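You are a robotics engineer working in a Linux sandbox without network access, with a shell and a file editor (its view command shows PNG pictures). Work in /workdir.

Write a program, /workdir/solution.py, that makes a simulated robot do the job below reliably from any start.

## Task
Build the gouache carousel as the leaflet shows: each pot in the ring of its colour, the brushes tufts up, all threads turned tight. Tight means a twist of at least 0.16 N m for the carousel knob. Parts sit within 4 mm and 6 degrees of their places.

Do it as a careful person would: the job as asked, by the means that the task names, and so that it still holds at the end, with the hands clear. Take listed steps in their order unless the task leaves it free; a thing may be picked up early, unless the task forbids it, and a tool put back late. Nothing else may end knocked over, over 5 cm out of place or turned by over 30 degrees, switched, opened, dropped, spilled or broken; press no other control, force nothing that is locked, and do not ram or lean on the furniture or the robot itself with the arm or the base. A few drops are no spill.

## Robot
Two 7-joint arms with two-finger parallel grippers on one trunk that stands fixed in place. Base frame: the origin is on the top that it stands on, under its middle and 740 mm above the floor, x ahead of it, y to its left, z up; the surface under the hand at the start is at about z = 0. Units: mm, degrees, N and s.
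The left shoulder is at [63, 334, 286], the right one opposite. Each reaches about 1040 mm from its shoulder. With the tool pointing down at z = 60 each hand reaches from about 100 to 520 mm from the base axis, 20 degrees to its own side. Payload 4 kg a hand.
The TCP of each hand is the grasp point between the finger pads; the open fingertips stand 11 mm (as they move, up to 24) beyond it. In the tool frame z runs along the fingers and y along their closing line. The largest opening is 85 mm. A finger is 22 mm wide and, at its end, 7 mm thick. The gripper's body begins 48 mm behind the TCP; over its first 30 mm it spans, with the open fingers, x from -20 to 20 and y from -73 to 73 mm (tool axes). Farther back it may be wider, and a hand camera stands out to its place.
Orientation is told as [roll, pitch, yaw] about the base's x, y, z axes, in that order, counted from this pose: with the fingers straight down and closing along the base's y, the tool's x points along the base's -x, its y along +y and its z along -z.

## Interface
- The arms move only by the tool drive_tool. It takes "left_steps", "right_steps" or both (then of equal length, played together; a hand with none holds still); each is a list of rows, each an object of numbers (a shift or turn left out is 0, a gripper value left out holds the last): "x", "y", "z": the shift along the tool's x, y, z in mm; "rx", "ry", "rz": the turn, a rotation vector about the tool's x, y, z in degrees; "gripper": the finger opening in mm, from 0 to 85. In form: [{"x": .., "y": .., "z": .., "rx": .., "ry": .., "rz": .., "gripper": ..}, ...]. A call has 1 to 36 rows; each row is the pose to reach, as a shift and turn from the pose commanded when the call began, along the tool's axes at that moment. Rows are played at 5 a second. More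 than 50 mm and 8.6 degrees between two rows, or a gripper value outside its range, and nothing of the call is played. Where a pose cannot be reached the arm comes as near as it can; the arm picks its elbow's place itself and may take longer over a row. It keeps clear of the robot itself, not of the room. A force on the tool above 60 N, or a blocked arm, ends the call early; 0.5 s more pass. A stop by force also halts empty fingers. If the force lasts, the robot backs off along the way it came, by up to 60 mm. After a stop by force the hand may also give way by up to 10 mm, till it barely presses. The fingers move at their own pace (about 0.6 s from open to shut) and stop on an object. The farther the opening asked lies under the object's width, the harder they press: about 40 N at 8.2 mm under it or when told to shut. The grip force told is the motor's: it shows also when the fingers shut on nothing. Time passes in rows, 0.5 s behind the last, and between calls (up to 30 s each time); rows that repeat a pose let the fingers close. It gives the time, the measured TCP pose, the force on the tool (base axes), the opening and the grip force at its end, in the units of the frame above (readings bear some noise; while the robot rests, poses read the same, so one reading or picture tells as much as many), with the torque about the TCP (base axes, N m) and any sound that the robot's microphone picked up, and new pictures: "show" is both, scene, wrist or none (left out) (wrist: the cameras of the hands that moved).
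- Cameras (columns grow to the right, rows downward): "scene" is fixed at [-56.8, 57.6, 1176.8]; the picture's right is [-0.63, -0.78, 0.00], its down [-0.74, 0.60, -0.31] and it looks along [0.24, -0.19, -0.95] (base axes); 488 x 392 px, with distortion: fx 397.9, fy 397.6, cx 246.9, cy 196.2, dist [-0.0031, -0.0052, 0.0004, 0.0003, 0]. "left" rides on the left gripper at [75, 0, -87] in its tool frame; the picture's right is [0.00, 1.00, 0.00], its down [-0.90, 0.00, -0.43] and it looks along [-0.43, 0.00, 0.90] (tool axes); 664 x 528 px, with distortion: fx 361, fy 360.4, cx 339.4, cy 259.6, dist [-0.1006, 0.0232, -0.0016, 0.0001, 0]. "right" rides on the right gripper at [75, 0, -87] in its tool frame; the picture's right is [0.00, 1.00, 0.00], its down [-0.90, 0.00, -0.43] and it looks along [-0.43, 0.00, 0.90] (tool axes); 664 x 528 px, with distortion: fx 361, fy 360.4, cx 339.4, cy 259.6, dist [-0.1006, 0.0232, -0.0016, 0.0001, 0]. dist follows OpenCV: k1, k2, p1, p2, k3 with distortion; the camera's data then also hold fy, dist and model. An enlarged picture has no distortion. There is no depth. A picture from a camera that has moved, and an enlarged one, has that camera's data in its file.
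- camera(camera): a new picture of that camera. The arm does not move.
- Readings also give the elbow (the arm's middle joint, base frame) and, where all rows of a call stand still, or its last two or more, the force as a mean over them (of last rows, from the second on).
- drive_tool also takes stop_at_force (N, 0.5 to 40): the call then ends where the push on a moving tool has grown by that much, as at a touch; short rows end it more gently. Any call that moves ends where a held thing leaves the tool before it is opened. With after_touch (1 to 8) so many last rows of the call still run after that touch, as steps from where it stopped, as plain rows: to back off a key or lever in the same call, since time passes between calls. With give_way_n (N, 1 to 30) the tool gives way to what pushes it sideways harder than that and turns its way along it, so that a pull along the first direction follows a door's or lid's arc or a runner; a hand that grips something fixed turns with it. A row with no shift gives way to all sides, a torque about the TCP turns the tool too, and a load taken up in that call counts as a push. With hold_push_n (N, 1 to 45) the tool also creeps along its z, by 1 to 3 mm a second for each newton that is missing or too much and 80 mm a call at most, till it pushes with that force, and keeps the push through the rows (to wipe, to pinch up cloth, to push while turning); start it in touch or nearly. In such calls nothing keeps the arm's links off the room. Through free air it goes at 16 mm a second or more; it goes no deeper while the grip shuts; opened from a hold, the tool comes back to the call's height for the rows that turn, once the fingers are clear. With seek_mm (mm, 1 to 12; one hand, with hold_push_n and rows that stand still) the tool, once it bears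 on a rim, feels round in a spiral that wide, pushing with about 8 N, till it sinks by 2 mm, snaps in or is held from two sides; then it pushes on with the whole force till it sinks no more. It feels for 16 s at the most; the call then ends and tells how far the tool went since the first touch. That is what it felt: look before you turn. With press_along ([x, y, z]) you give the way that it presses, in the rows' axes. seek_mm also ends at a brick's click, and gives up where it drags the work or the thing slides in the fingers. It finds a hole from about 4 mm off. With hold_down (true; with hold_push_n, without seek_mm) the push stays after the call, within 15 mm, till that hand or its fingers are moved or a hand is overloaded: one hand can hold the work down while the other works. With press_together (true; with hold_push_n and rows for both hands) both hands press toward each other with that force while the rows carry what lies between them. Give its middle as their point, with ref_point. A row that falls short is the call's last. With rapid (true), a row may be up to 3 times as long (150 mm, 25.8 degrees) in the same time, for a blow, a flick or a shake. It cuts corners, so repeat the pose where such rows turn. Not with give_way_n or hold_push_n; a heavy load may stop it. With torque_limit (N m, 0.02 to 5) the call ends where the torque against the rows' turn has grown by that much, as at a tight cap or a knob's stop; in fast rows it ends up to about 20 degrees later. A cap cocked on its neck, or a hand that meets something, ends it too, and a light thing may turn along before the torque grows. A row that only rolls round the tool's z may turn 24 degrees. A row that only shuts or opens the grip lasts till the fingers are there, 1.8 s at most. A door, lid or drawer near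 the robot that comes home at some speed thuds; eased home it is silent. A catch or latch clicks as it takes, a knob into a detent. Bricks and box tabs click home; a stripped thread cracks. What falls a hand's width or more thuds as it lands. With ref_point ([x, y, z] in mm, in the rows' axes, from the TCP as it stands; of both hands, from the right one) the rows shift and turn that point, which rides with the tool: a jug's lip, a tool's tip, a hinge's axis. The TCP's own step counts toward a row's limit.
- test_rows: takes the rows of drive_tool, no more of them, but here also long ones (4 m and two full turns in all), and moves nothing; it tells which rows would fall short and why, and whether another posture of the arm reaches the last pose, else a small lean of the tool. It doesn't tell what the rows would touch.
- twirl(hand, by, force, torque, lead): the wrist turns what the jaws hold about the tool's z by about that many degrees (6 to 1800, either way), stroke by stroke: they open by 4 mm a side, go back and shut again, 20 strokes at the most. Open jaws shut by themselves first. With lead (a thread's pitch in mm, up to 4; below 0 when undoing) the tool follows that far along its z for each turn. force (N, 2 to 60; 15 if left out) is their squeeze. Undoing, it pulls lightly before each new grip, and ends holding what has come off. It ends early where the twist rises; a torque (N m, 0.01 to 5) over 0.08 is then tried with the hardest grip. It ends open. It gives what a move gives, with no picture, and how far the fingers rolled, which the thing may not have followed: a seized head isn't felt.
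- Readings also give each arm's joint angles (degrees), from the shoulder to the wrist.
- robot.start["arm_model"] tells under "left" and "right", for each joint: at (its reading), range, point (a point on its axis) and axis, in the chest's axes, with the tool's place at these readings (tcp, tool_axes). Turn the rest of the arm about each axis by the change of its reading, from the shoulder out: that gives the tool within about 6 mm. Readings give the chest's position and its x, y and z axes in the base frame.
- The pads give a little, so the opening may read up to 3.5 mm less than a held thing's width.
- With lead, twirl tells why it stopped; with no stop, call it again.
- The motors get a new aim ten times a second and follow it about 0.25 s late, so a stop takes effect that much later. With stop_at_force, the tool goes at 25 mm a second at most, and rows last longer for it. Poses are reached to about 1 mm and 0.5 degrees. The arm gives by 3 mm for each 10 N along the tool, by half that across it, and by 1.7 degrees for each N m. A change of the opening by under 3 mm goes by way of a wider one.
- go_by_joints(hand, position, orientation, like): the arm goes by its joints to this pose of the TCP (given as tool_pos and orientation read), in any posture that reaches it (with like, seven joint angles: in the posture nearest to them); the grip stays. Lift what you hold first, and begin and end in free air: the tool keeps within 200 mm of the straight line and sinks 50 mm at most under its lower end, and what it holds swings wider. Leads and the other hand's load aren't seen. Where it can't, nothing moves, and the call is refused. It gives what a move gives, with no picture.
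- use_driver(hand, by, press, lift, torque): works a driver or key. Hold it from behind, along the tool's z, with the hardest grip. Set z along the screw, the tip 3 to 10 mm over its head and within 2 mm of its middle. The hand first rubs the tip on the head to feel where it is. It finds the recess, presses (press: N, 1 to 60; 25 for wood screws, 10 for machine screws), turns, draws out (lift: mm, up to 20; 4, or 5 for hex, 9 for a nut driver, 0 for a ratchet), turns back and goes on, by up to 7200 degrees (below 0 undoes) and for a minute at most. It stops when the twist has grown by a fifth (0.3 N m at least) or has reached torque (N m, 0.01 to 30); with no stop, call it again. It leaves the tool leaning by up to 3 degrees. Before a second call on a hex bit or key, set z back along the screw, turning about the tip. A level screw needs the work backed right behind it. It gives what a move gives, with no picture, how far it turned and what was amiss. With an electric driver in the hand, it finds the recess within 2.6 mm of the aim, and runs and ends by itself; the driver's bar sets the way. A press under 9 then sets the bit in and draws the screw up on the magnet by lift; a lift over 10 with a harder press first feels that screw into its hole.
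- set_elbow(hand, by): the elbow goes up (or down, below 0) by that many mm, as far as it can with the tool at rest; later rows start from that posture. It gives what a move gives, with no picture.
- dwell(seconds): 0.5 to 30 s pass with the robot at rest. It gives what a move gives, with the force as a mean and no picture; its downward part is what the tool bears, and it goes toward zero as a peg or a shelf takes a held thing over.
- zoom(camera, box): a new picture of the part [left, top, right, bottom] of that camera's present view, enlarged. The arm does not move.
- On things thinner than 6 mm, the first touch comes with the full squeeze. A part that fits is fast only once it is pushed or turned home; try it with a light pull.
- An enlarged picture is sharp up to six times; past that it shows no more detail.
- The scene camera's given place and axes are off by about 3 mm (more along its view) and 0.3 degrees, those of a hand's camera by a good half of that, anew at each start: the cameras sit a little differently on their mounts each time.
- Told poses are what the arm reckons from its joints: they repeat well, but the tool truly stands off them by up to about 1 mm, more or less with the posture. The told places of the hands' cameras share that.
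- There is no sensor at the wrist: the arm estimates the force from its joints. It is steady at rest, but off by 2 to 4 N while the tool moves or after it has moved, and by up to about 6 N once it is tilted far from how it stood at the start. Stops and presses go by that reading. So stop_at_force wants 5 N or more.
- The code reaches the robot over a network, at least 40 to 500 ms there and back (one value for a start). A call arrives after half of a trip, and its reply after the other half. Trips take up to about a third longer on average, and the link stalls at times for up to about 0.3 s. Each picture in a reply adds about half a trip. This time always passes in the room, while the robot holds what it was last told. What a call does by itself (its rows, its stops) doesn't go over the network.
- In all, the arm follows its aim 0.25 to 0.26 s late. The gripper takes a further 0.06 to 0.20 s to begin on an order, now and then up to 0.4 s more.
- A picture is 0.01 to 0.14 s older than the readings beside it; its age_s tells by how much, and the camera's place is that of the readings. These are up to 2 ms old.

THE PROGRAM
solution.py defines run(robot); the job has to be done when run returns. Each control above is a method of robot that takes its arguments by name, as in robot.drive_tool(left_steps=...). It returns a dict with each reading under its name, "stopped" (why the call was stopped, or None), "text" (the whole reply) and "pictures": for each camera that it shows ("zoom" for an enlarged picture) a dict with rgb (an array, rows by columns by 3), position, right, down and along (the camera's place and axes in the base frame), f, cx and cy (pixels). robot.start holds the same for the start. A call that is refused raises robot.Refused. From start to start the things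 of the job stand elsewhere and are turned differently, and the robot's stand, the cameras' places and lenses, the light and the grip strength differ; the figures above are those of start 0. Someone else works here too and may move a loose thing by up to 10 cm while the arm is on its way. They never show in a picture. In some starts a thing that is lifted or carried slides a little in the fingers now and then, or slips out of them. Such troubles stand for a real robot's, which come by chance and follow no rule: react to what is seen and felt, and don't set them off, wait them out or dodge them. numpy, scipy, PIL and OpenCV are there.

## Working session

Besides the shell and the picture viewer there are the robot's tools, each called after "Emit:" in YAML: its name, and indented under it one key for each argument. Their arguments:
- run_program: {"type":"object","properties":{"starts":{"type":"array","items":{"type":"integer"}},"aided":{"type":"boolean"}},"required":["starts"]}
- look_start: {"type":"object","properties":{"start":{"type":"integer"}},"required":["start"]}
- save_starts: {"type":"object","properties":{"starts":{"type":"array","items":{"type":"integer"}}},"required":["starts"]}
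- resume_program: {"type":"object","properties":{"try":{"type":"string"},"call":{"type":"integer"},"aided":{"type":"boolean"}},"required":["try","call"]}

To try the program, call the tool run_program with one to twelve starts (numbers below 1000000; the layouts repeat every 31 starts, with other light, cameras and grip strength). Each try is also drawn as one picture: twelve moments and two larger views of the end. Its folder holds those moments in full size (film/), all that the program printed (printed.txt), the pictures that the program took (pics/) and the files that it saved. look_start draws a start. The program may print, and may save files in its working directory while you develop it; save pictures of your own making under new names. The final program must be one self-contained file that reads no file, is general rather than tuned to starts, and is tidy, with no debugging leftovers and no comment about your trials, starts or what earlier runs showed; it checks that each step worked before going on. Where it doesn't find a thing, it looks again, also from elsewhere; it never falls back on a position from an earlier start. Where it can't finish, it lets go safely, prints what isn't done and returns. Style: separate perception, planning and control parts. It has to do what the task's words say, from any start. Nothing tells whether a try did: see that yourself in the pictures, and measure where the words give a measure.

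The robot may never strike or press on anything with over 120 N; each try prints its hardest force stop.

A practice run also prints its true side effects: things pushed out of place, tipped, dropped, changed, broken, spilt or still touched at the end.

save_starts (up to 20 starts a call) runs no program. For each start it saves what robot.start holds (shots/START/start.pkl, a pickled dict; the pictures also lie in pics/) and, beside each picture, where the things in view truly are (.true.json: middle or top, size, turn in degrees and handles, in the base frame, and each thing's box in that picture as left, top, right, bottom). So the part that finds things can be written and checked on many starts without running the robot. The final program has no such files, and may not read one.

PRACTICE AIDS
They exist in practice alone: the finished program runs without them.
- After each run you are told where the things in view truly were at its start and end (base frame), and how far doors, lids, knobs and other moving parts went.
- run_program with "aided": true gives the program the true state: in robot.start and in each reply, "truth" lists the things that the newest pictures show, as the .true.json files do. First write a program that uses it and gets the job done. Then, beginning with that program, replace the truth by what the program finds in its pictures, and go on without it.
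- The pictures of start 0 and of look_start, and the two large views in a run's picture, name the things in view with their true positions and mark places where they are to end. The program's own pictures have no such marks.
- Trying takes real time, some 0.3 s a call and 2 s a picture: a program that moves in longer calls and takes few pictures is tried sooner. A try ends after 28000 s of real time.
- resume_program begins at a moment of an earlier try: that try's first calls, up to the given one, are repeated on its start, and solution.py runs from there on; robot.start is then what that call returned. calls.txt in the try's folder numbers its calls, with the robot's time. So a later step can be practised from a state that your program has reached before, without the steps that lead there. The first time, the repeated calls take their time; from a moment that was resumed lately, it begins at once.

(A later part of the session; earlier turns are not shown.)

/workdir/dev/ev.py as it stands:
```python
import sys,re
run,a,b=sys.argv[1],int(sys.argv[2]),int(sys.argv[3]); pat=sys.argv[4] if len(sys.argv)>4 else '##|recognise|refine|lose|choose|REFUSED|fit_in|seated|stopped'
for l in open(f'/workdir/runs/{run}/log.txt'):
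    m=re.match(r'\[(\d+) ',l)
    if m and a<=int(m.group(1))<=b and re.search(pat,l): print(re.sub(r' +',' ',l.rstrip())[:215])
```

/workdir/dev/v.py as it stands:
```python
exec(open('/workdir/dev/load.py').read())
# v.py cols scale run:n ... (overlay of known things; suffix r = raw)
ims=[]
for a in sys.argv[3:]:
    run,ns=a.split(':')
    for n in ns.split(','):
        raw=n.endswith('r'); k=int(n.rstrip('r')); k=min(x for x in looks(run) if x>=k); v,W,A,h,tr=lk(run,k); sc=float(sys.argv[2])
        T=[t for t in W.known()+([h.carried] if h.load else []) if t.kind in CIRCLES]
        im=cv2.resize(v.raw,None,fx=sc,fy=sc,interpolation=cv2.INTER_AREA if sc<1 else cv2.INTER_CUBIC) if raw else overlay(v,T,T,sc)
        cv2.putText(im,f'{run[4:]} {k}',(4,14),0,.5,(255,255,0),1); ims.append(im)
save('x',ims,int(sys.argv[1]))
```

Emit:
run_program:
  starts: [14,5,11,20]
  aided: true

```text
start 14: the program ran to its end; ended at 4313 s after 1658 calls; force stops 0; side effects: gc brush2 on the floor; picture: runs/020_start14/film.png
truly, at the start (base frame, mm): bearing ring middle [27.0, 233.0, 5.0], turned -21.0 degrees; paint wheel middle [525.0, 451.0, 25.0], turned -15.0 degrees; small lemon gouache pot middle [389.0, -118.0, 20.0], turned 18.0 degrees; small gold gouache pot middle [458.0, -250.0, 20.0], turned -47.0 degrees; small orange gouache pot middle [184.0, 169.0, 20.0], turned 175.0 degrees; small scarlet gouache pot middle [281.0, -117.0, 20.0], turned 100.0 degrees; small rose gouache pot middle [250.0, -402.0, 20.0], turned -71.0 degrees; small violet gouache pot middle [102.0, 79.0, 20.0], turned -56.0 degrees; small cobalt gouache pot middle [186.0, -354.0, 20.0], turned 121.0 degrees; small turquoise gouache pot middle [459.0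, 61.0, 20.0], turned 7.0 degrees; small green gouache pot middle [112.0, -27.0, 20.0], turned -123.0 degrees; small umber gouache pot middle [174.0, -21.0, 20.0], turned -90.0 degrees; small black gouache pot middle [558.0, -302.0, 20.0], turned 109.0 degrees; small white gouache pot middle [495.0, -395.0, 20.0], turned 80.0 degrees; rinsing cup middle [327.0, -54.0, 20.0], turned -85.0 degrees; rinsing cup middle [196.0, -210.0, 20.0], turned -105.0 degrees
truly, at the end (base frame, mm): paint wheel middle [335.0, 85.0, 49.0], turned 6.0 degrees; small lemon gouache pot middle [324.0, 189.0, 50.0], turned 39.0 degrees; small gold gouache pot middle [378.0, 182.0, 50.0], turned 14.0 degrees; small orange gouache pot middle [421.0, 147.0, 50.0], turned 125.0 degrees; small scarlet gouache pot middle [441.0, 96.0, 50.0], turned 131.0 degrees; small rose gouache pot middle [433.0, 42.0, 50.0], turned -31.0 degrees; small violet gouache pot middle [398.0, 0.0, 50.0], turned -96.0 degrees; small cobalt gouache pot middle [347.0, -21.0, 50.0], turned 61.0 degrees; small turquoise gouache pot middle [293.0, -13.0, 50.0], turned -12.0 degrees; small green gouache pot middle [251.0, 22.0, 50.0], turned -103.0 degrees; small umber gouache pot middle [230.0, 73.0, 50.0], turned -79.0 degrees; small black gouache pot middle [239.0, 128.0, 50.0], turned 90.0 degrees; small white gouache pot middle [273.0, 170.0, 50.0], turned 160.0 degrees; rinsing cup middle [381.0, 60.0, 50.0], turned -45.0 degrees; rinsing cup middle [297.0, 51.0, 50.0], turned -15.0 degrees; gouache brush middle [368.0, 133.0, 119.0], turned -25.0 degrees
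[72] DROP rinsing cup at [ 354. -159.   96.]
[75] Trouble: the rinsing cup slipped out of the fingers
[118] DROP wheel at [390. 121. 225.]
[121] Trouble: the wheel slipped out of the fingers
[493] DROP brush at [243. 347. 114.]
[496] Trouble: the brush slipped out of the fingers
[921] DROP brush at [241. 391. 128.]
[924] Trouble: the brush slipped out of the fingers
[1304] Going on without the brush: the brush was not found
[1483] Going on without the brush: the brush was not found
[1648] Going on without the brush: the brush was not found
[1658] Not done: the brush is not in its place
calls 1658 t 4313.4 cpu 647

start 5: the program ran to its end; ended at 1676 s after 671 calls; force stops 0; side effects: none; picture: runs/020_start5/film.png
truly, at the start (base frame, mm): bearing ring middle [150.0, 121.0, 5.0], turned 127.0 degrees; paint wheel middle [465.0, 333.0, 25.0], turned 11.0 degrees; small lemon gouache pot middle [249.0, -242.0, 20.0], turned 124.0 degrees; small gold gouache pot middle [310.0, -313.0, 20.0], turned -4.0 degrees; small orange gouache pot middle [186.0, -376.0, 20.0], turned 113.0 degrees; small scarlet gouache pot middle [143.0, -109.0, 20.0], turned -6.0 degrees; small rose gouache pot middle [85.0, -175.0, 20.0], turned -178.0 degrees; small violet gouache pot middle [500.0, 132.0, 20.0], turned -2.0 degrees; small cobalt gouache pot middle [275.0, -104.0, 20.0], turned 57.0 degrees; small turquoise gouache pot middle [490.0, -384.0, 20.0], turned 55.0 degrees; small green gouache pot middle [327.0, -169.0, 20.0], turned 126.0 degrees; small black gouache pot middle [108.0, 49.0, 20.0], turned -176.0 degrees; small white gouache pot middle [403.0, -372.0, 20.0], turned -60.0 degrees; rinsing cup middle [158.0, -44.0, 20.0],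 turned -159.0 degrees; rinsing cup middle [394.0, -117.0, 20.0], turned -3.0 degrees; gouache brush middle [178.0, 376.0, 16.0], turned -1.0 degrees
truly, at the end (base frame, mm): paint wheel middle [336.0, 36.0, 49.0], turned -2.0 degrees; small lemon gouache pot middle [338.0, 142.0, 50.0], turned 151.0 degrees; small gold gouache pot middle [391.0, 125.0, 50.0], turned 15.0 degrees; small orange gouache pot middle [429.0, 86.0, 50.0], turned -179.0 degrees; small scarlet gouache pot middle [442.0, 32.0, 50.0], turned 37.0 degrees; small rose gouache pot middle [427.0, -20.0, 50.0], turned -140.0 degrees; small violet gouache pot middle [387.0, -58.0, 50.0], turned 7.0 degrees; small cobalt gouache pot middle [333.0, -71.0, 50.0], turned 66.0 degrees; small turquoise gouache pot middle [280.0, -54.0, 50.0], turned 125.0 degrees; small green gouache pot middle [243.0, -14.0, 50.0], turned 156.0 degrees; small umber gouache pot middle [231.0, 39.0, 50.0], turned 115.0 degrees; small black gouache pot middle [246.0, 92.0, 50.0], turned -177.0 degrees; small white gouache pot middle [285.0, 129.0, 50.0], turned 9.0 degrees; rinsing cup middle [377.0, 5.0, 50.0], turned -129.0 degrees; rinsing cup middle [293.0, 7.0, 50.0], turned 10.0 degrees; gouache brush middle [340.0, 95.0, 119.0], turned 142.0 degrees
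[128] Trouble: the knob was not seen clearly in the hand
[194] DROP rinsing cup at [392. -73. 124.]
[197] Trouble: the rinsing cup slipped out of the fingers
[512] DROP brush at [269. 344. 128.]
[515] Trouble: the brush slipped out of the fingers
[540] DROP brush at [303. 178. 165.]
[543] Trouble: the brush slipped out of the fingers
[566] DROP brush at [336. 104. 181.]
[569] Trouble: the brush slipped out of the fingers
calls 671 t 1675.8 cpu 142

start 11: the program ran to its end; ended at 1173 s after 549 calls; force stops 29, the hardest at 99 N; side effects: none; picture: runs/020_start11/film.png
truly, at the start (base frame, mm): bearing ring middle [125.0, 23.0, 5.0], turned 171.0 degrees; paint wheel middle [517.0, 266.0, 25.0], turned -94.0 degrees; small lemon gouache pot middle [440.0, -420.0, 20.0], turned 96.0 degrees; small gold gouache pot middle [317.0, -302.0, 20.0], turned -34.0 degrees; small orange gouache pot middle [258.0, -296.0, 20.0], turned 105.0 degrees; small scarlet gouache pot middle [212.0, -229.0, 20.0], turned 174.0 degrees; small rose gouache pot middle [575.0, -569.0, 20.0], turned -175.0 degrees; small violet gouache pot middle [148.0, -139.0, 20.0], turned 123.0 degrees; small cobalt gouache pot middle [228.0, -409.0, 20.0], turned 1.0 degrees; small turquoise gouache pot middle [299.0, -429.0, 20.0], turned -80.0 degrees; small green gouache pot middle [207.0, -84.0, 20.0], turned 95.0 degrees; small umber gouache pot middle [339.0, -544.0, 20.0], turned 17.0 degrees; small black gouache pot middle [222.0, -578.0, 20.0], turned 8.0 degrees; small white gouache pot middle [467.0, -184.0, 20.0], turned -74.0 degrees; rinsing cup middle [485.0, -257.0, 20.0], turned -90.0 degrees; rinsing cup middle [48.0, -175.0, 20.0], turned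 174.0 degrees
truly, at the end (base frame, mm): paint wheel middle [388.0, 145.0, 59.0], turned -90.0 degrees; small lemon gouache pot middle [479.0, 123.0, 56.0], turned 129.0 degrees; small gold gouache pot middle [473.0, 90.0, 50.0], turned -95.0 degrees; small orange gouache pot middle [441.0, 53.0, 46.0], turned 8.0 degrees; small scarlet gouache pot middle [389.0, 39.0, 50.0], turned 153.0 degrees; small rose gouache pot middle [363.0, 56.0, 62.0], turned 131.0 degrees; small violet gouache pot middle [321.0, 127.0, 65.0], turned -1.0 degrees; small cobalt gouache pot middle [352.0, 143.0, 63.0], turned -116.0 degrees; small turquoise gouache pot middle [325.0, 173.0, 71.0], turned 128.0 degrees; small green gouache pot middle [330.0, 231.0, 79.0], turned 12.0 degrees; small umber gouache pot middle [390.0, 221.0, 74.0], turned -60.0 degrees; small black gouache pot middle [418.0, 202.0, 63.0], turned -85.0 degrees; small white gouache pot middle [472.0, 168.0, 58.0], turned 79.0 degrees; rinsing cup middle [361.0, 187.0, 68.0], turned -164.0 degrees; rinsing cup middle [359.0, 103.0, 59.0], turned 152.0 degrees; gouache brush middle [281.0, 244.0, 16.0], turned 48.0 degrees
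uble: the left arm stopped short: stopped (left hand): the force on the tool passed its limit at 70 N (the readings are from after the stop); the commanded pose is now the measured one
[535] Trouble: the left arm stopped short: stopped (left hand): the force on the tool passed its limit at 69 N (the readings are from after the stop); the commanded pose is now the measured one
[535] Giving up: a step failed again and again
[536] Trouble: the left arm stopped short: stopped (left hand): the force on the tool passed its limit at 75 N (the readings are from after the stop); the commanded pose is now the measured one
[537] Trouble: the left arm stopped short: stopped (left hand): the force on the tool passed its limit at 68 N (the readings are from after the stop); the commanded pose is now the measured one
[538] Trouble: the left arm stopped short: stopped (left hand): the force on the tool passed its limit at 69 N (the readings are from after the stop); the commanded pose is now the measured one
[539] Trouble: the left arm stopped short: stopped (left hand): the force on the tool passed its limit at 68 N (the readings are from after the stop); the commanded pose is now the measured one
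[540] Trouble: the left arm stopped short: stopped (left hand): the force on the tool passed its limit at 68 N (the readings are from after the stop); the commanded pose is now the measured one
[541] Trouble: the left arm stopped short: stopped (left hand): the force on the tool passed its limit at 68 N (the readings are from after the stop); the commanded pose is now the measured one
[542] Trouble: the left arm stopped short: stopped (left hand): the force on the tool passed its limit at 68 N (the readings are from after the stop); the commanded pose is now the measured one
[543] Trouble: the left arm stopped short: stopped (left hand): the force on the tool passed its limit at 70 N (the readings are from after the stop); the commanded pose is now the measured one
[544] Trouble: the left arm stopped short: stopped (left hand): the force on the tool passed its limit at 68 N (the readings are from after the stop); the commanded pose is now the measured one
[545] Trouble: the left arm stopped short: stopped (left hand): the force on the tool passed its limit at 75 N (the readings are from after the stop); the commanded pose is now the measured one
[549] Not done: the brush is not in its place; the brush is not in its place; the brush is not in its place
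calls 549 t 1172.6 cpu 79

start 20: the program ran to its end; ended at 1464 s after 661 calls; force stops 0; side effects: none; picture: runs/020_start20/film.png
truly, at the start (base frame, mm): bearing ring middle [192.0, -22.0, 5.0], turned 76.0 degrees; paint wheel middle [505.0, 164.0, 25.0], turned 19.0 degrees; small lemon gouache pot middle [462.0, -124.0, 20.0], turned -101.0 degrees; small orange gouache pot middle [468.0, -61.0, 20.0], turned 12.0 degrees; small scarlet gouache pot middle [120.0, -172.0, 20.0], turned -116.0 degrees; small rose gouache pot middle [290.0, -415.0, 20.0], turned -8.0 degrees; small turquoise gouache pot middle [397.0, -631.0, 20.0], turned 100.0 degrees; small green gouache pot middle [471.0, -276.0, 20.0], turned -169.0 degrees; small umber gouache pot middle [363.0, -296.0, 20.0], turned -98.0 degrees; small black gouache pot middle [469.0, -450.0, 20.0], turned 87.0 degrees; small white gouache pot middle [108.0, -252.0, 20.0], turned 85.0 degrees; rinsing cup middle [186.0, -259.0, 20.0], turned 13.0 degrees; rinsing cup middle [288.0, -284.0, 20.0], turned -51.0 degrees; gouache brush middle [137.0, 146.0, 16.0], turned 17.0 degrees; gouache brush middle [173.0, 157.0, 16.0], turned 17.0 degrees; gouache brush middle [209.0, 168.0, 16.0], turned 17.0 degrees
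truly, at the end (base frame, mm): paint wheel middle [335.0, -115.0, 49.0], turned -2.0 degrees; small lemon gouache pot middle [338.0, -8.0, 50.0], turned -93.0 degrees; small gold gouache pot middle [391.0, -24.0, 50.0], turned -126.0 degrees; small orange gouache pot middle [428.0, -65.0, 50.0], turned 2.0 degrees; small scarlet gouache pot middle [442.0, -118.0, 50.0], turned -109.0 degrees; small rose gouache pot middle [426.0, -170.0, 50.0], turned 29.0 degrees; small violet gouache pot middle [386.0, -207.0, 50.0], turned -93.0 degrees; small cobalt gouache pot middle [333.0, -220.0, 50.0], turned -43.0 degrees; small turquoise gouache pot middle [280.0, -204.0, 50.0], turned 170.0 degrees; small green gouache pot middle [242.0, -165.0, 50.0], turned -129.0 degrees; small umber gouache pot middle [230.0, -112.0, 50.0], turned -109.0 degrees; small black gouache pot middle [245.0, -59.0, 50.0], turned 167.0 degrees; small white gouache pot middle [285.0, -21.0, 50.0], turned 75.0 degrees; rinsing cup middle [292.0, -144.0, 50.0], turned -28.0 degrees; rinsing cup middle [377.0, -146.0, 50.0], turned -45.0 degrees; gouache brush middle [374.0, -72.0, 119.0], turned -60.0 degrees
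[107] DROP wheel at [474.  67. 195.]
[110] Trouble: the wheel slipped out of the fingers
[478] DROP brush at [431.  17. 174.]
[481] Trouble: the brush slipped out of the fingers
[514] DROP brush at [381.  13. 176.]
[517] Trouble: the brush slipped out of the fingers
solution.py:2511: UserWarning: Gimbal lock detected. Setting third angle to zero since it is not possible to uniquely determine all angles.
  return _travel(s,hand,pose,then)
[567] Trouble: the brush stopped 34.1 mm short of its place
[573] Trouble: the brush stopped 34.3 mm short of its place
[579] Trouble: the brush stopped 34.9 mm short of its place
[591] Trouble: the brush is not where it was
[612] Trouble: the brush slipped out of the fingers
calls 661 t 1464.2 cpu 167
```

```bash
cd /workdir && grep "##" runs/020_start11/log.txt | grep -v "hand takes" | cut -c1-170 | head -20; ls runs/020_start11/film
```

```text
[52 140s] ## DROP bearing ring at [219. -62. 119.]
[55 144s] ## Trouble: the bearing ring slipped out of the fingers
[181 549s] ## The knob resists with 0.47 N m and is down tight
[364 852s] ## DROP violet pot at [ 370. -227.  121.]
[367 856s] ## Trouble: the violet pot slipped out of the fingers
[510 1119s] ## DROP brush at [340. -57. 186.]
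[515 1124s] ## Trouble: the brush was not seen clearly in the hand
[517 1130s] ## Trouble: the left arm stopped short: stopped (left hand): the force on the tool passed its limit at 60 N (the readings are from after the stop); the comman
[518 1133s] ## Trouble: the left arm stopped short: stopped (left hand): the force on the tool passed its limit at 60 N (the readings are from after the stop); the comman
[519 1135s] ## Trouble: the left arm stopped short: stopped (left hand): the force on the tool passed its limit at 60 N (the readings are from after the stop); the comman
[520 1136s] ## Trouble: the left arm stopped short: stopped (left hand): the force on the tool passed its limit at 60 N (the readings are from after the stop); the comman
[521 1138s] ## Trouble: the left arm stopped short: stopped (left hand): the force on the tool passed its limit at 60 N (the readings are from after the stop); the comman
[522 1139s] ## Trouble: the left arm stopped short: stopped (left hand): the force on the tool passed its limit at 60 N (the readings are from after the stop); the comman
[523 1141s] ## Trouble: the left arm stopped short: stopped (left hand): the force on the tool passed its limit at 60 N (the readings are from after the stop); the comman
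[524 1142s] ## Trouble: the left arm stopped short: stopped (left hand): the force on the tool passed its limit at 74 N (the readings are from after the stop); the comman
[525 1143s] ## Trouble: the left arm stopped short: stopped (left hand): the force on the tool passed its limit at 60 N (the readings are from after the stop); the comman
[525 1143s] ## Going on without the brush: a step failed again and again
[526 1144s] ## Trouble: the left arm stopped short: stopped (left hand): the force on the tool passed its limit at 82 N (the readings are from after the stop); the comman
[527 1146s] ## Trouble: the left arm stopped short: stopped (left hand): the force on the tool passed its limit at 68 N (the readings are from after the stop); the comman
[528 1147s] ## Trouble: the left arm stopped short: stopped (left hand): the force on the tool passed its limit at 68 N (the readings are from after the stop); the comman
00_0s.png
01_38s.png
02_94s.png
03_125s.png
04_159s.png
05_209s.png
06_289s.png
07_419s.png
08_594s.png
09_734s.png
10_1003s.png
11_1173s.png
```

View /workdir/runs/020_start11/film.png

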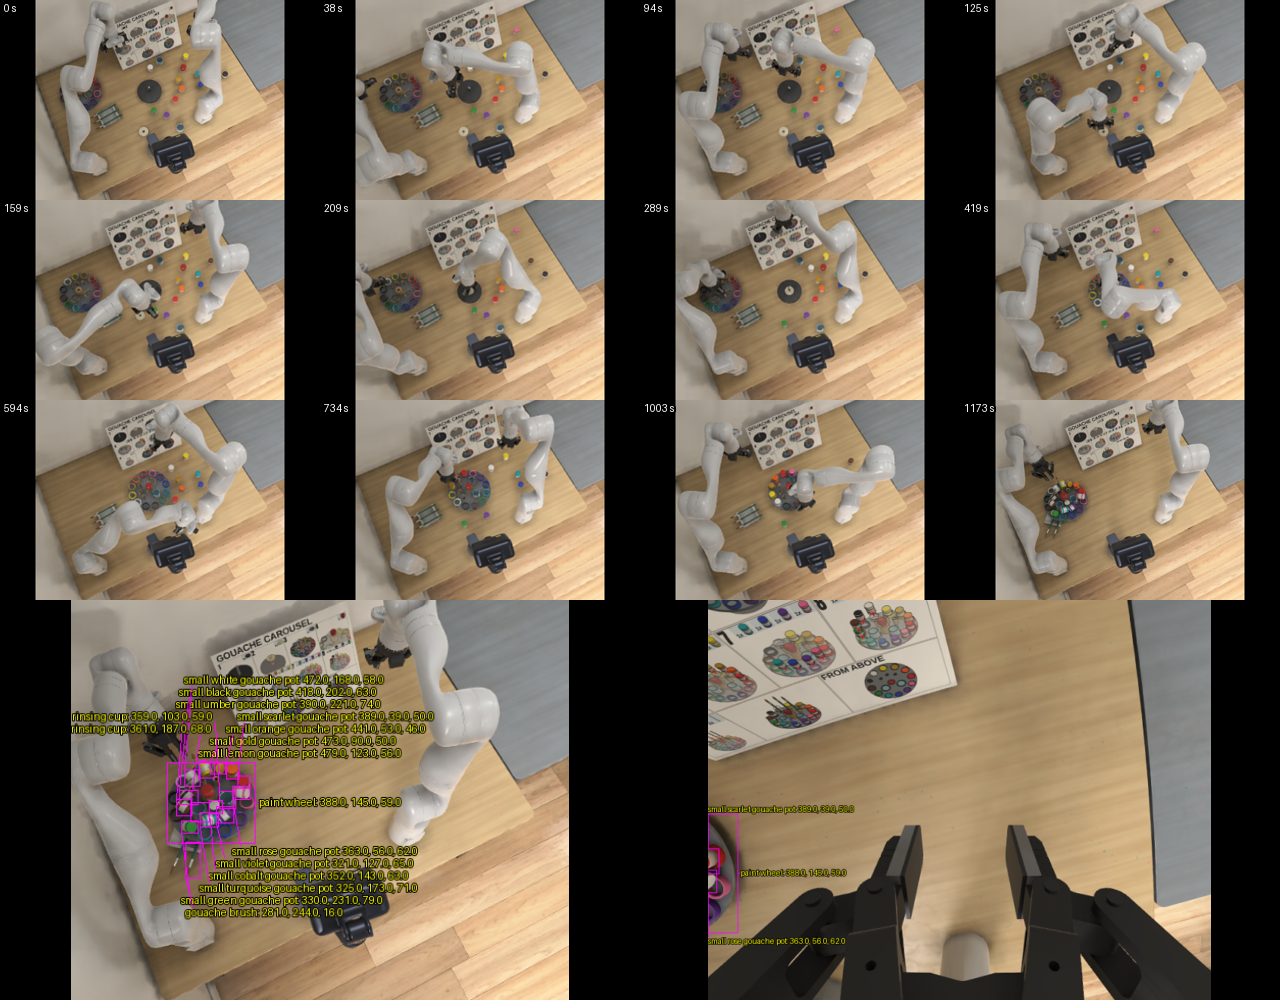

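```bash
cd /workdir && python3 dev/ev.py 020_start11 505 521 "." | grep -v "TEXT [lr]" | cut -c1-210 | head -40; OMP_NUM_THREADS=1 python3 dev/v.py 2 1 020_start11:515r,515
```

```text
[505 1105s] drive l 9x{'x': 17.1, 'y': 0.8, 'z': 31.7, 'ry': -0.2, 'rz': 0.1} stop_at_force=6.0 -> [339.9, 195.2, 32.8] e[-0. -0.4 -0.2][ 0.2 0.1 -0.1] F [-0.5, -0.2, 0.2] Tz -0.13 w 21.6 0.0
[506 1107s] drive l 3x{} -> [340.0, 195.2, 32.8] e[ 0.1 -0.4 -0.2][ 0.2 0.1 -0.1] F [-0.6, 0.1, 0.1] Tz -0.13 w 8.6 22.7
[506 1107s] lose brush [340.31 187.64 16. ] pick
[507 1108s] drive l 6x{'x': -9.8, 'y': -0.3, 'z': -17.9, 'ry': -0.2, 'rz': 0.1} stop_at_force=20.0 -> [339.7, 195.5, 53.6] e[ 0.2 -0.5 0.3][0.4 0.1 0.1] F [0.0, 0.8, -0.7] Tz -0.13 w 8.6 22.7
[508 1110s] drive l 5x{'x': -42.0, 'z': -73.4, 'rx': 0.1, 'ry': -0.2, 'rz': 0.1} -> [339.6, 196.8, 137.9] e[ 0.3 0.2 -0. ][-0.1 -0. 0.1] F [1.2, -0.3, -0.9] Tz -0.36 w 8.6 23.4
[509 1118s] go_by l -> [323.0, -62.2, 214.2] e[-0.3 -0.2 -0.1][-0.1 0.1 0.1] F [0.2, 1.0, -2.6] Tz -0.1 w 8.6 22.7
[510 1119s] go_by l -> [323.9, -62.8, 193.6] e[-0.2 -0.5 -0.1][-0.1 0.1 0.1] F [0.5, 0.6, -1.8] Tz -0.01 w 8.6 22.8
[510 1119s] ## DROP brush at [340. -57. 186.]
[511 1120s] drive l 3x{'gripper': 15.0} -> [324.3, -62.6, 193.4] e[ 0.2 -0.3 -0.3][-0.1 0.2 0.2] F [0.2, 0.9, -1.0] Tz 0.01 w 14.8 0.1
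[512 1122s] drive l 3x{} -> [324.3, -62.7, 193.4] e[ 0.2 -0.4 -0.3][-0.1 0.2 0.2] F [0.2, 0.6, -0.8] Tz 0.01 w 7.9 22.7
[513 1122s] go_by l -> [324.8, -62.6, 192.9] e[ 0.6 -0.3 3.5][-0.1 -0.2 0.3] F [-0.4, 1.0, 5.1] Tz -0.01 w 7.9 22.4
[514 1123s] go_by l -> [325.3, -62.8, 192.8] e[ 0.1 -0.3 3.4][-0.1 -0.3 0.4] F [-0.2, 0.7, 6.2] Tz 0.04 w 7.9 23.3
[515 1124s] drive l 1x{} show=wrist -> [325.4, -63.0, 192.7] e[ 0.2 -0.5 3.3][-0.2 -0.3 0.3] F [-0.1, 1.1, 6.4] Tz 0.0 w 7.9 22.9
[515 1124s] fit_in_hand sup 0.07 d [-0.97 -0. -1.8 ] rot [-0.01 0.02 -0.02] hold [-77.27 -0. 61.27]
[515 1124s] ## Trouble: the brush was not seen clearly in the hand
[516 1127s] go_by r -> [427.9, -427.4, 330.5] e[ 0.2 -0.3 0.4][-0.1 0.1 0.2] F [-0.4, 1.3, 0.5] Tz -0.12 w 40.7 0.1
[517 1130s] go_by l -> [384.4, 22.9, 186.0] e[-25.7 -35. 19.2][ -5.8 -14.4 -1.5] F [-7.7, -3.6, 1.8] Tz -0.01 w 11.5 23.1 stopped (left hand): the force on the tool passed its limit at 60 N (the readings are fr
[517 1130s] TEXT stops so far: 1, the hardest at 60 N | stopped (left hand): the force on the tool passed its limit at 60 N (the readings are from after the stop); the commanded pose is now the measured one
[517 1130s] ## Trouble: the left arm stopped short: stopped (left hand): the force on the tool passed its limit at 60 N (the readings are from after the stop); the commanded pose is now the measured one
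[518 1133s] go_by l -> [428.5, 93.4, 145.5] e[ -64.1 -106.6 57.2][ 17.9 -30.3 8. ] F [-6.0, -2.9, -1.2] Tz 0.18 w 11.9 20.2 stopped (left hand): the force on the tool passed its limit at 60 N (the readings are 
[518 1133s] TEXT stops so far: 2, the hardest at 60 N | stopped (left hand): the force on the tool passed its limit at 60 N (the readings are from after the stop); the commanded pose is now the measured one
[518 1133s] ## Trouble: the left arm stopped short: stopped (left hand): the force on the tool passed its limit at 60 N (the readings are from after the stop); the commanded pose is now the measured one
[519 1135s] go_by l -> [444.1, 111.9, 142.0] e[-48.5 -88.1 53.7][ 13.1 -26.5 7.1] F [-4.3, -0.1, 0.5] Tz -0.08 w 11.5 21.7 stopped (left hand): the force on the tool passed its limit at 60 N (the readings are f
[519 1135s] TEXT stops so far: 3, the hardest at 60 N | stopped (left hand): the force on the tool passed its limit at 60 N (the readings are from after the stop); the commanded pose is now the measured one
[519 1135s] ## Trouble: the left arm stopped short: stopped (left hand): the force on the tool passed its limit at 60 N (the readings are from after the stop); the commanded pose is now the measured one
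[520 1136s] go_by l -> [457.4, 123.5, 142.1] e[-35.2 -76.5 53.8][ 8.4 -23.5 5.8] F [-7.2, 1.6, 1.0] Tz -0.3 w 11.2 21.2 stopped (left hand): the force on the tool passed its limit at 60 N (the readings are from
[520 1136s] TEXT stops so far: 4, the hardest at 60 N | stopped (left hand): the force on the tool passed its limit at 60 N (the readings are from after the stop); the commanded pose is now the measured one
[520 1136s] ## Trouble: the left arm stopped short: stopped (left hand): the force on the tool passed its limit at 60 N (the readings are from after the stop); the commanded pose is now the measured one
[521 1138s] go_by l -> [461.7, 127.2, 143.6] e[-30.9 -72.8 55.3][ 6.4 -22.8 6. ] F [-3.2, -0.8, 1.3] Tz -0.17 w 10.4 22.7 stopped (left hand): the force on the tool passed its limit at 60 N (the readings are fr
[521 1138s] TEXT stops so far: 5, the hardest at 60 N | stopped (left hand): the force on the tool passed its limit at 60 N (the readings are from after the stop); the commanded pose is now the measured one
[521 1138s] ## Trouble: the left arm stopped short: stopped (left hand): the force on the tool passed its limit at 60 N (the readings are from after the stop); the commanded pose is now the measured one
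```

View /workdir/view/x.png

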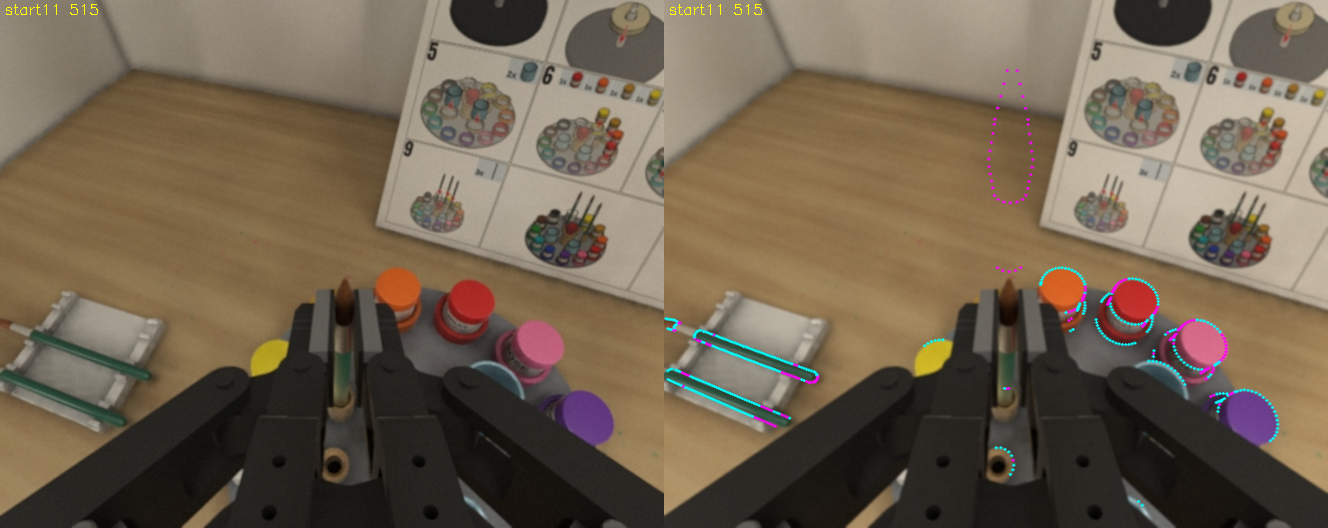

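```bash
cd /workdir && grep -n "def fit_in_hand" -A32 src/2_perception.py; grep -n "^def fit(" -A62 src/2_perception.py; grep -n "^def match_edges" -A50 src/2_perception.py
```

```text
386:def fit_in_hand(view, thing, hold):
387-    """The held thing's pose in the hand, which may have slid or turned between the pads, and its support."""
388-    held = view.tool @ hold
389-    spins = (0, 3, -3, 6, -6, 10, -10, 14, -14) if thing.kind == "wheel" else (0,)
390-    spread = {"wheel": [3, 1, 4, 1, 4, 3], "knob": [0.8, 0.5, 4, 0.3, 1, 0.3],
391-              "brush": [3, 0.5, 4, 0.3, 0.7, 0.3]}.get(thing.kind, [3, 0.5, 4, 0.3, 1.3, 0.3])
392-    best = (0.0, hold)
393-    for slide, spin in itertools.product((0, 4, 8, 13, 18), spins):
394-        guess = thing.at(Pose(held.p - slide * UP, held.R @ turn(UP, spin)))
395-        support = fit([view], guess, spread, view.tool.R, reaches=(4, 2.5, 1.5, 0.8, 0.5, 0.4))
396-        if support > best[0] + 0.05:
397-            best = (support, view.tool.inverse() @ guess.pose)
398-        if support > 0.7:
399-            break
400-    return best[::-1]
401-
402-
403-def likeness(colours):
404-    """How well each colour fits each paint, from 0 to 1, whether that is lit from above or by the table."""
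405-    levels, index = np.unique(np.round(np.log(colours.reshape(-1, 3) + 8) / 0.04), axis=0, return_inverse=True)
406-    colours = np.maximum(np.exp(0.04 * levels) - 8, 0)
407-    lights = [(level * (WOOD / WOOD[1]) ** bounce, cost) for level, bounce, cost in ((1, 0, 0), (0.75, 0.25, 0.5), (0.6, 0.5, 3))]
408-    misfits = [paint_misfit(colours, name, 0.5, 90) if name == "wood" else
409-               np.min([paint_misfit(colours / light, name, 0.2) + cost for light, cost in lights], 0) for name in PAINT_NAMES]
410-    return np.exp(-np.float32(misfits).T / 10)[index.ravel()]
411-
412-
413-class Clues:
414-    """For each paint, where a view shows it though nothing known accounts for it (1), or shows something else (-1)."""
415-
416-    def __init__(self, view, world, but):
417-        self.view = view
418-        likes = likeness(view.coarse_rgb / view.light()).reshape(*view.clear.shape, -1)
229:def fit(views, thing, spread, axes=np.eye(3), others=(), reaches=(4, 2.5, 1.2, 0.8), mount_spread=None):
230-    """Moves the thing's pose onto the edges in the views; gives the share of its outline that is borne out.
231-
232-    The spread tells how far it may be off: shifts along the axes, then turns about them.
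233-    With mount_spread the camera's own place on the hand is corrected too."""
234-    spread = np.r_[spread, np.zeros(6) if mount_spread is None else mount_spread] * np.tile(np.repeat([1, np.pi / 180], 3), 2)
235-    moved, support = np.zeros(12), 0.0
236-    for reach in reaches:
237-        rows, offsets, clarity, slack = [], [], [], []
238-        pivot = thing.middle
239-        for view in views:
240-            points, rates, offset, clear = match_edges(view, thing, others, reach)
241-            camera = view.pose
242-            rows.append(np.hstack([rates @ axes, np.cross(points - pivot, rates) @ axes,
243-                                   -rates @ camera.R, -np.cross(points - camera.p, rates) @ camera.R]) * spread)
244-            offsets.append(offset)
245-            clarity.append(clear)
246-            slack.append(np.maximum(0.5, 0.3 * reach * np.linalg.norm(rates, axis=1)))
247-        rows, offsets, clarity, slack = (np.concatenate(a) for a in (rows, offsets, clarity, slack))
248-        if len(rows) < 12:
249-            return 0.0
250-        step = np.zeros(12)
251-        for ease in (3, 2, 1, 1, 1):
252-            weights = clarity / (1 + ((offsets - rows @ step) / (ease * slack)) ** 2) ** 2 / (2 * slack) ** 2
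253-            step = np.linalg.solve((rows.T * weights) @ rows + np.eye(12), (rows.T * weights) @ offsets - moved)
254-        moved += step
255-        support = np.mean(clarity * (np.abs(offsets - rows @ step) < 2 * slack))
256-        shift, twist, camera_shift, camera_twist = (step * spread).reshape(4, 3)
257-        R = Rotation.from_rotvec(axes @ twist).as_matrix()
258-        thing.pose = Pose(pivot + axes @ shift + R @ (thing.pose.p - pivot), R @ thing.pose.R)
259-        for view in views:
260-            view.pose = view.pose @ Pose(camera_shift, Rotation.from_rotvec(camera_twist).as_matrix())
261-    return support
262-
263-
264-def disc(inner, outer, count=40):
265-    """Points spread evenly over a level ring or disc round the origin."""
266-    share = (np.arange(count) + 0.5) / count
267-    return np.sqrt(inner ** 2 + (outer ** 2 - inner ** 2) * share)[:, None] * heading(np.arange(count) * 137.508)
268-
269-
270-def paint_misfit(colours, name, shade=0.11, matt=20):
271-    """How badly each colour fits a paint, allowing for glare and for so much more or less light."""
272-    glare = np.array([0, 0.004, 0.01, 0.02, 0.035, 0.055, 0.08, 0.12, 0.18, 0.28])
273-    expected = np.log(np.power(PAINTS[name], GAMMA) + glare[:, None] * np.power(PAINTS["white"], GAMMA)) / GAMMA
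274-    off = np.log(np.asarray(colours) + 1)[..., None, :] - expected
275-    weights = np.exp(2 * expected) / (np.exp(2 * expected) + 70.0 ** 2)
276-    brighter = (off * weights).sum(-1) / weights.sum(-1)
277-    tint = ((off - brighter[..., None]) ** 2 * weights).sum(-1)
278-    return (tint / 0.045 ** 2 + 3 * np.log1p((brighter / shade) ** 2 / 3) + matt * glare).min(-1)
279-
280-
281-def colour_misfits(views, points, names, shade=0.11):
282-    """How badly the colour at these points fits each of the paints, over all views that show them."""
283-    total, weight = np.full(len(names), 1e-2), 1e-4
284-    for view in views:
285-        colours = view.colours(points)
286-        if len(colours) > 0.7 * len(points):
287-            middle = points.mean(0)
288-            colour, counts = np.median(colours, 0) / view.light(middle), steepness(view, middle)
289-            total += counts * np.minimum([paint_misfit(colour, name, shade) for name in names], 40)
290-            weight += counts
291-    return total / weight
198:def match_edges(view, thing, others, reach):
199-    """Looks for the picture's edges up to reach mm from the thing's outline.
200-
201-    Gives the outline's points, how each moves across its edge in the picture (pixels for
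202-    each mm), how far off the edge lies (pixels) and how clear it is (0 to 1)."""
203-    eye = view.pose.p
204-    points, tangents = outline(thing.kind, thing.pose.inverse().apply(eye))
205-    points, tangents = thing.pose.apply(points), tangents @ thing.pose.R.T
206-    pixels = view.project(points)
207-    normals = unit(view.project(points + 0.1 * tangents) - pixels)[:, ::-1] * [1, -1]
208-    scale = view.focal[0] / np.linalg.norm(thing.middle - eye)
209-    window = max(reach * scale, 1.5)
210-    steps = np.arange(-math.ceil(2 * window) - 2, math.ceil(2 * window) + 3) / 2
211-    lines = pixels[:, None] + steps[:, None] * normals[:, None]
212-    keep = view.shows(lines[:, [0, len(steps) // 2, -1]], np.linalg.norm(points - eye, axis=1)[:, None] + 60).all(1)
213-    keep &= ~screened(points, eye, [thing, *others], thing)
214-    points, pixels, normals, lines = points[keep], pixels[keep], normals[keep], lines[keep]
215-    if not len(points):
216-        return points, points, np.zeros(0), np.zeros(0)
217-    profile = view.sample(view.linear, lines)
218-    slope, contrast = (np.linalg.norm(a[:, 2:] - a[:, :-2], axis=2) for a in (profile, profile ** (0.5 / GAMMA)))
219-    peak = (slope[:, 1:-1] >= slope[:, 2:]) & (slope[:, 1:-1] >= slope[:, :-2])
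220-    merit = peak * contrast[:, 1:-1] ** 2 / (contrast[:, 1:-1] ** 2 + 0.03 ** 2)
221-    best = (merit * np.exp(-0.5 * (steps[2:-2] / window) ** 2)).argmax(1)
222-    rows = np.arange(len(points))
223-    before, at, after = (slope[rows, best + i] for i in range(3))
224-    offsets = steps[2:-2][best] + 0.25 * (after - before) / np.maximum(2 * at - before - after, abs(after - before) + 1e-9)
225-    rates = np.stack([((view.project(points + 0.1 * e) - pixels) * normals).sum(1) / 0.1 for e in np.eye(3)], 1)
226-    return points, rates, offsets, merit[rows, best]
227-
228-
229-def fit(views, thing, spread, axes=np.eye(3), others=(), reaches=(4, 2.5, 1.2, 0.8), mount_spread=None):
230-    """Moves the thing's pose onto the edges in the views; gives the share of its outline that is borne out.
231-
232-    The spread tells how far it may be off: shifts along the axes, then turns about them.
233-    With mount_spread the camera's own place on the hand is corrected too."""
234-    spread = np.r_[spread, np.zeros(6) if mount_spread is None else mount_spread] * np.tile(np.repeat([1, np.pi / 180], 3), 2)
235-    moved, support = np.zeros(12), 0.0
236-    for reach in reaches:
237-        rows, offsets, clarity, slack = [], [], [], []
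238-        pivot = thing.middle
239-        for view in views:
240-            points, rates, offset, clear = match_edges(view, thing, others, reach)
241-            camera = view.pose
242-            rows.append(np.hstack([rates @ axes, np.cross(points - pivot, rates) @ axes,
243-                                   -rates @ camera.R, -np.cross(points - camera.p, rates) @ camera.R]) * spread)
244-            offsets.append(offset)
245-            clarity.append(clear)
246-            slack.append(np.maximum(0.5, 0.3 * reach * np.linalg.norm(rates, axis=1)))
247-        rows, offsets, clarity, slack = (np.concatenate(a) for a in (rows, offsets, clarity, slack))
248-        if len(rows) < 12:
```

```bash
cd /workdir && sed -n 403,600p src/2_perception.py
```

```text
def likeness(colours):
    """How well each colour fits each paint, from 0 to 1, whether that is lit from above or by the table."""
    levels, index = np.unique(np.round(np.log(colours.reshape(-1, 3) + 8) / 0.04), axis=0, return_inverse=True)
    colours = np.maximum(np.exp(0.04 * levels) - 8, 0)
    lights = [(level * (WOOD / WOOD[1]) ** bounce, cost) for level, bounce, cost in ((1, 0, 0), (0.75, 0.25, 0.5), (0.6, 0.5, 3))]
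    misfits = [paint_misfit(colours, name, 0.5, 90) if name == "wood" else
               np.min([paint_misfit(colours / light, name, 0.2) + cost for light, cost in lights], 0) for name in PAINT_NAMES]
    return np.exp(-np.float32(misfits).T / 10)[index.ravel()]


class Clues:
    """For each paint, where a view shows it though nothing known accounts for it (1), or shows something else (-1)."""

    def __init__(self, view, world, but):
        self.view = view
        likes = likeness(view.coarse_rgb / view.light()).reshape(*view.clear.shape, -1)
        self.depth = np.float32(np.linalg.norm(view.coarse_places - view.pose.p, axis=-1))
        judged = world.on_table(view.coarse_places, 6.0)
        accounted = likes[..., PAINT_NAMES.index("wood")]
        for thing in world.known(but):
            points, _, _, paints, shapes = skin(thing.kind, thing.paint, 2.5)
            points = thing.pose.apply(points)
            for shape in np.unique(shapes):
                depth = self.depth_of(points[shapes == shape])
                covered = cv2.dilate(np.uint8(depth < 1e4), np.ones((3, 3), np.uint8)) > 0
                accounted = np.maximum(accounted, covered * likes[..., np.unique(paints[shapes == shape])].max(-1))
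                self.depth, judged = np.minimum(self.depth, depth), judged | covered
        self.evidence = (likes - accounted[..., None]) * (judged & view.clear)[..., None]

    def cells(self, points):
        """The coarse cells in which the points show, and whether they lie in the picture at all."""
        pixels = self.view.project(points)
        column, row = (np.clip(pixels[..., i], 0, self.view.size[i] - 1).astype(int) // 4 for i in (0, 1))
        return row, column, ((pixels >= 0) & (pixels < self.view.size)).all(-1)

    def depth_of(self, points):
        row, column, inside = self.cells(points)
        depth = np.full(self.depth.shape, 1e4, np.float32)
        np.minimum.at(depth, (row[inside], column[inside]), np.linalg.norm(points[inside] - self.view.pose.p, axis=1))
        return cv2.morphologyEx(depth, cv2.MORPH_OPEN, np.ones((3, 3), np.uint8))

    def in_view(self, points):
        """The cells of the points, and whether nothing known hides them."""
        row, column, inside = self.cells(points)
        return row, column, inside & (np.linalg.norm(points - self.view.pose.p, axis=-1) < self.depth[row, column] + 6)

    def traces(self, thing):
        """Where any paint of the thing shows unaccounted for."""
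        return self.evidence[..., np.unique(skin(thing.kind, thing.paint, 2.5).paints)].max(-1)

    def suspects(self, thing):
        """Places at which the thing may be, likeliest first."""
        size = 3.0 if thing.kind == "brush" else 0.6 * thing.radius
        own = self.evidence[..., PAINT_NAMES.index(thing.paint)]
        width = size * self.view.focal[0] / 4 / np.median(self.depth)
        traces, own = (cv2.GaussianBlur(np.float32(np.maximum(image, 0)), (0, 0), width) for image in (self.traces(thing), own))
        score = np.sqrt(traces * np.maximum(own, 0.03))
        rows, columns = np.nonzero((score >= cv2.dilate(score, np.ones((15, 15), np.uint8))) & (score > 0.1))
        order = np.argsort(-score[rows, columns])
        rows, columns = rows[order], columns[order]
        return self.view.pose.p + self.view.coarse_rays[rows, columns] * (self.depth[rows, columns, None] - min(thing.radius, 20))


def resemblance(clues, thing, poses):
    """How far the clues bear the thing out at each of a stack of poses, from -1 to 1."""
    points, normals, areas, paints, _ = skin(thing.kind, thing.paint, {"wheel": 14.0, "base": 12.0}.get(thing.kind, 5.0))
    points, normals = poses.apply(points), normals @ np.swapaxes(poses.R, -1, -2)
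    total, seen = 0.0, 0.0
    for clue in clues:
        row, column, shown = clue.in_view(points)
        facing = areas * np.maximum((normals * unit(clue.view.pose.p - points)).sum(-1), 0)
        total += (facing * shown * clue.evidence[row, column, paints]).sum(-1)
        seen += facing.sum(-1)
    return total / seen - 0.04 * np.maximum(-points[..., 2].min(-1) - 1, 0)


def likely_poses(clues, thing, place):
    """Poses near the place that fit the clues, best first, from a random search that starts where they agree."""
    random = np.random.default_rng(0)
    reach = max(thing.radius, thing.height * 0.8) + 35
    spots = random.uniform([*(place[:2] - reach), 0], [*(place[:2] + reach), max(place[2], 40) + 70], (300000, 3))
    agreement = 0.0
    for clue in clues:
        row, column, shown = clue.in_view(spots)
        agreement += shown * clue.traces(thing)[row, column]
    spots = spots[np.argsort(-agreement)[:max(30, (agreement > 0.6 * agreement.max()).sum())]]
    first, second = random.choice(spots, (2, 1500))
    if thing.kind in ("wheel", "base"):
        axes = unit(UP + random.normal(0, 0.15, first.shape))
        middles = spots.mean(0) + random.normal(0, 12, first.shape)
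    else:
        axes = unit(first - second + random.normal(0, 1, first.shape))
        middles = (first + second) / 2 + axes * random.normal(0, thing.height / 6, (len(axes), 1))
    across = unit(np.cross(axes, random.normal(0, 1, axes.shape)))
    turns = np.stack([across, np.cross(axes, across), axes], -1)

    def poses(middles, turns):
        return Pose(middles - thing.height / 2 * turns[..., 2], turns)

    scores = resemblance(clues, thing, poses(middles, turns))
    lever = math.hypot(thing.radius, thing.height / 2) * 0.6
    for count, step in zip((40,) * 6 + (20,) * 8, np.geomspace(7, 0.8, 14)):
        best = np.argsort(-scores)[:count]
        middles, turns, scores = middles[best], turns[best], scores[best]
        steps = step * random.uniform(0.2, 1, (count, 20, 1))
        new_middles = middles[:, None] + steps * random.normal(0, 1, (count, 20, 3))
        new_turns = Rotation.from_rotvec((steps / lever * random.normal(0, 1, (count, 20, 3))).reshape(-1, 3)).as_matrix()
        new_turns = new_turns.reshape(count, 20, 3, 3) @ turns[:, None]
        new_middles[:, :2], new_turns[:, :2] = middles[:, None], turns[:, None] @ turn(X, [0, 180])
        new_scores = resemblance(clues, thing, poses(new_middles, new_turns))
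        best = np.arange(count), new_scores.argmax(1)
        middles, turns, scores = new_middles[best], new_turns[best], new_scores[best]
    chosen = []
    for i in np.argsort(-scores):
        if all(np.linalg.norm(middles[i] - middles[j]) + lever * np.linalg.norm(turns[i, :, 2] - turns[j, :, 2]) > 4 for j in chosen):
            chosen.append(i)
    return [poses(middles[i], turns[i] @ flip) for i in chosen[:4] for flip in turn(X, [0, 180])]


class World:
    """What is known of the parts, kept up to date from pictures."""

    # For each kind that stands: the height and radius of its top edge, and where its colour shows.
    TOPS = {"pot": (40.0, 17.0, disc(0, 11)), "cup": (40.0, 20.5, disc(0, 14)),
            "knob": (32.0, 18.3, disc(0, 10) + 4 * UP), "bearing": (10.0, 27.0, disc(11, 22)),
            "base": (12.0, BASE_RADIUS, disc(30, 65))}

    def __init__(self):
        self.base, self.rack = Thing("base"), Thing("rack", "brush rack")
        self.bearing = Thing("bearing", "bearing ring", ["on the base"])
        self.wheel = Thing("wheel", "wheel", ["on the bearing"])
        self.knob = Thing("knob", "knob", ["on the thread"])
        self.cups = [Thing("cup", "rinsing cup", CUP_SEATS) for _ in CUP_SEATS]
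        self.pots = [Thing("pot", f"{colour} pot", [colour], colour) for colour in POT_ORDER]
        self.brushes = [Thing("brush", "brush", TUBES) for _ in TUBES]
        self.parts = [self.base, self.bearing, self.wheel, self.knob, *self.cups, *self.pots, *self.brushes]
        self.things = self.parts + [self.rack]
        self.table = np.array([[-80.0, -800.0], [760.0, 850.0]])

    def known(self, but=None):
        return [thing for thing in self.things if thing.pose is not None and thing is not but]

    def on_table(self, place, margin=0.0):
        return (place[..., :2] > self.table[0] + margin).all(-1) & (place[..., :2] < self.table[1] - margin).all(-1)

    def seat_pose(self, seat):
        """Where the foot of a part is when it sits in this seat."""
        if seat in SEATS:
            return Pose(self.wheel.pose.apply(SEATS[seat][0] + WHEEL_FLOOR * UP))
        return Pose(self.base.pose.p + SPINDLE_SEATS[seat] * UP)

    def free_seats(self, thing):
        """The seats that the thing could go into now."""
        below = self.base if thing in (self.bearing, self.wheel) else self.wheel
        if below.pose is None or (below is self.wheel and below.seat is None):
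            return []
        return [seat for seat in thing.seats if all(part.seat != seat for part in self.parts)]

    def reseat(self):
        """Lets the parts that are built in follow the base and the wheel."""
        for thing in self.parts:
            if thing.seat is not None and thing is not self.wheel:
                thing.pose = self.seat_pose(thing.seat)

    def shows(self, views, thing):
        """Whether one of the views has a good sight of the place where the thing should be."""
        if thing.kind == "brush":
            points = thing.pose.apply(np.linspace(0, BRUSH_HANDLE, 20)[:, None] * UP)
        elif thing.upright:
            points = thing.pose.apply(disc(thing.radius, thing.radius) + SOLIDS[thing.kind][0][4] * UP)
        else:
            points = thing.middle + disc(0, thing.radius + 5)
        others = self.known(but=thing)
        return any(steepness(view, thing.middle) > 0.15
                   and np.mean(view.shows(view.project(points)) & ~screened(points, view.pose.p, others)) > 0.9
                   for view in views)

    def update(self, views, centre=None, span=300.0):
        """Checks the loose parts against the views and notes new ones; one that should show and does not is lost."""
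        low, high = self.table if centre is None else np.clip([centre[:2] - span, centre[:2] + span], *self.table)
        sheet = Sheet(low - 30, high + 30, 2.0)
        loose = [thing for thing in self.parts if thing.seat is None and not thing.lost]
        if self.bearing.seat is not None:
            loose.remove(self.base)
        expected = [thing for thing in loose if thing.pose is not None and self.shows(views, thing)
                    and (thing.middle[:2] > low).all() and (thing.middle[:2] < high).all()]
        standing = [thing for thing in loose if thing.pose is None or thing.standing]
        found = self.find_wheel(views, sheet) if self.wheel.pose is None and self.wheel in loose else []
        for kinds in (["base"], ["pot", "cup", "knob", "bearing"]):
            found += self.find_standing(views, sheet, [thing for thing in standing if thing.kind in kinds])
        found += self.find_brushes(views, sheet)
        for thing in expected:
            if thing.kind not in self.TOPS or not thing.standing or thing not in found and thing.kind != "pot":
                if self.still_there(views, thing):
                    found.append(thing)
            if thing not in found:
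                thing.lose()
        return found
```

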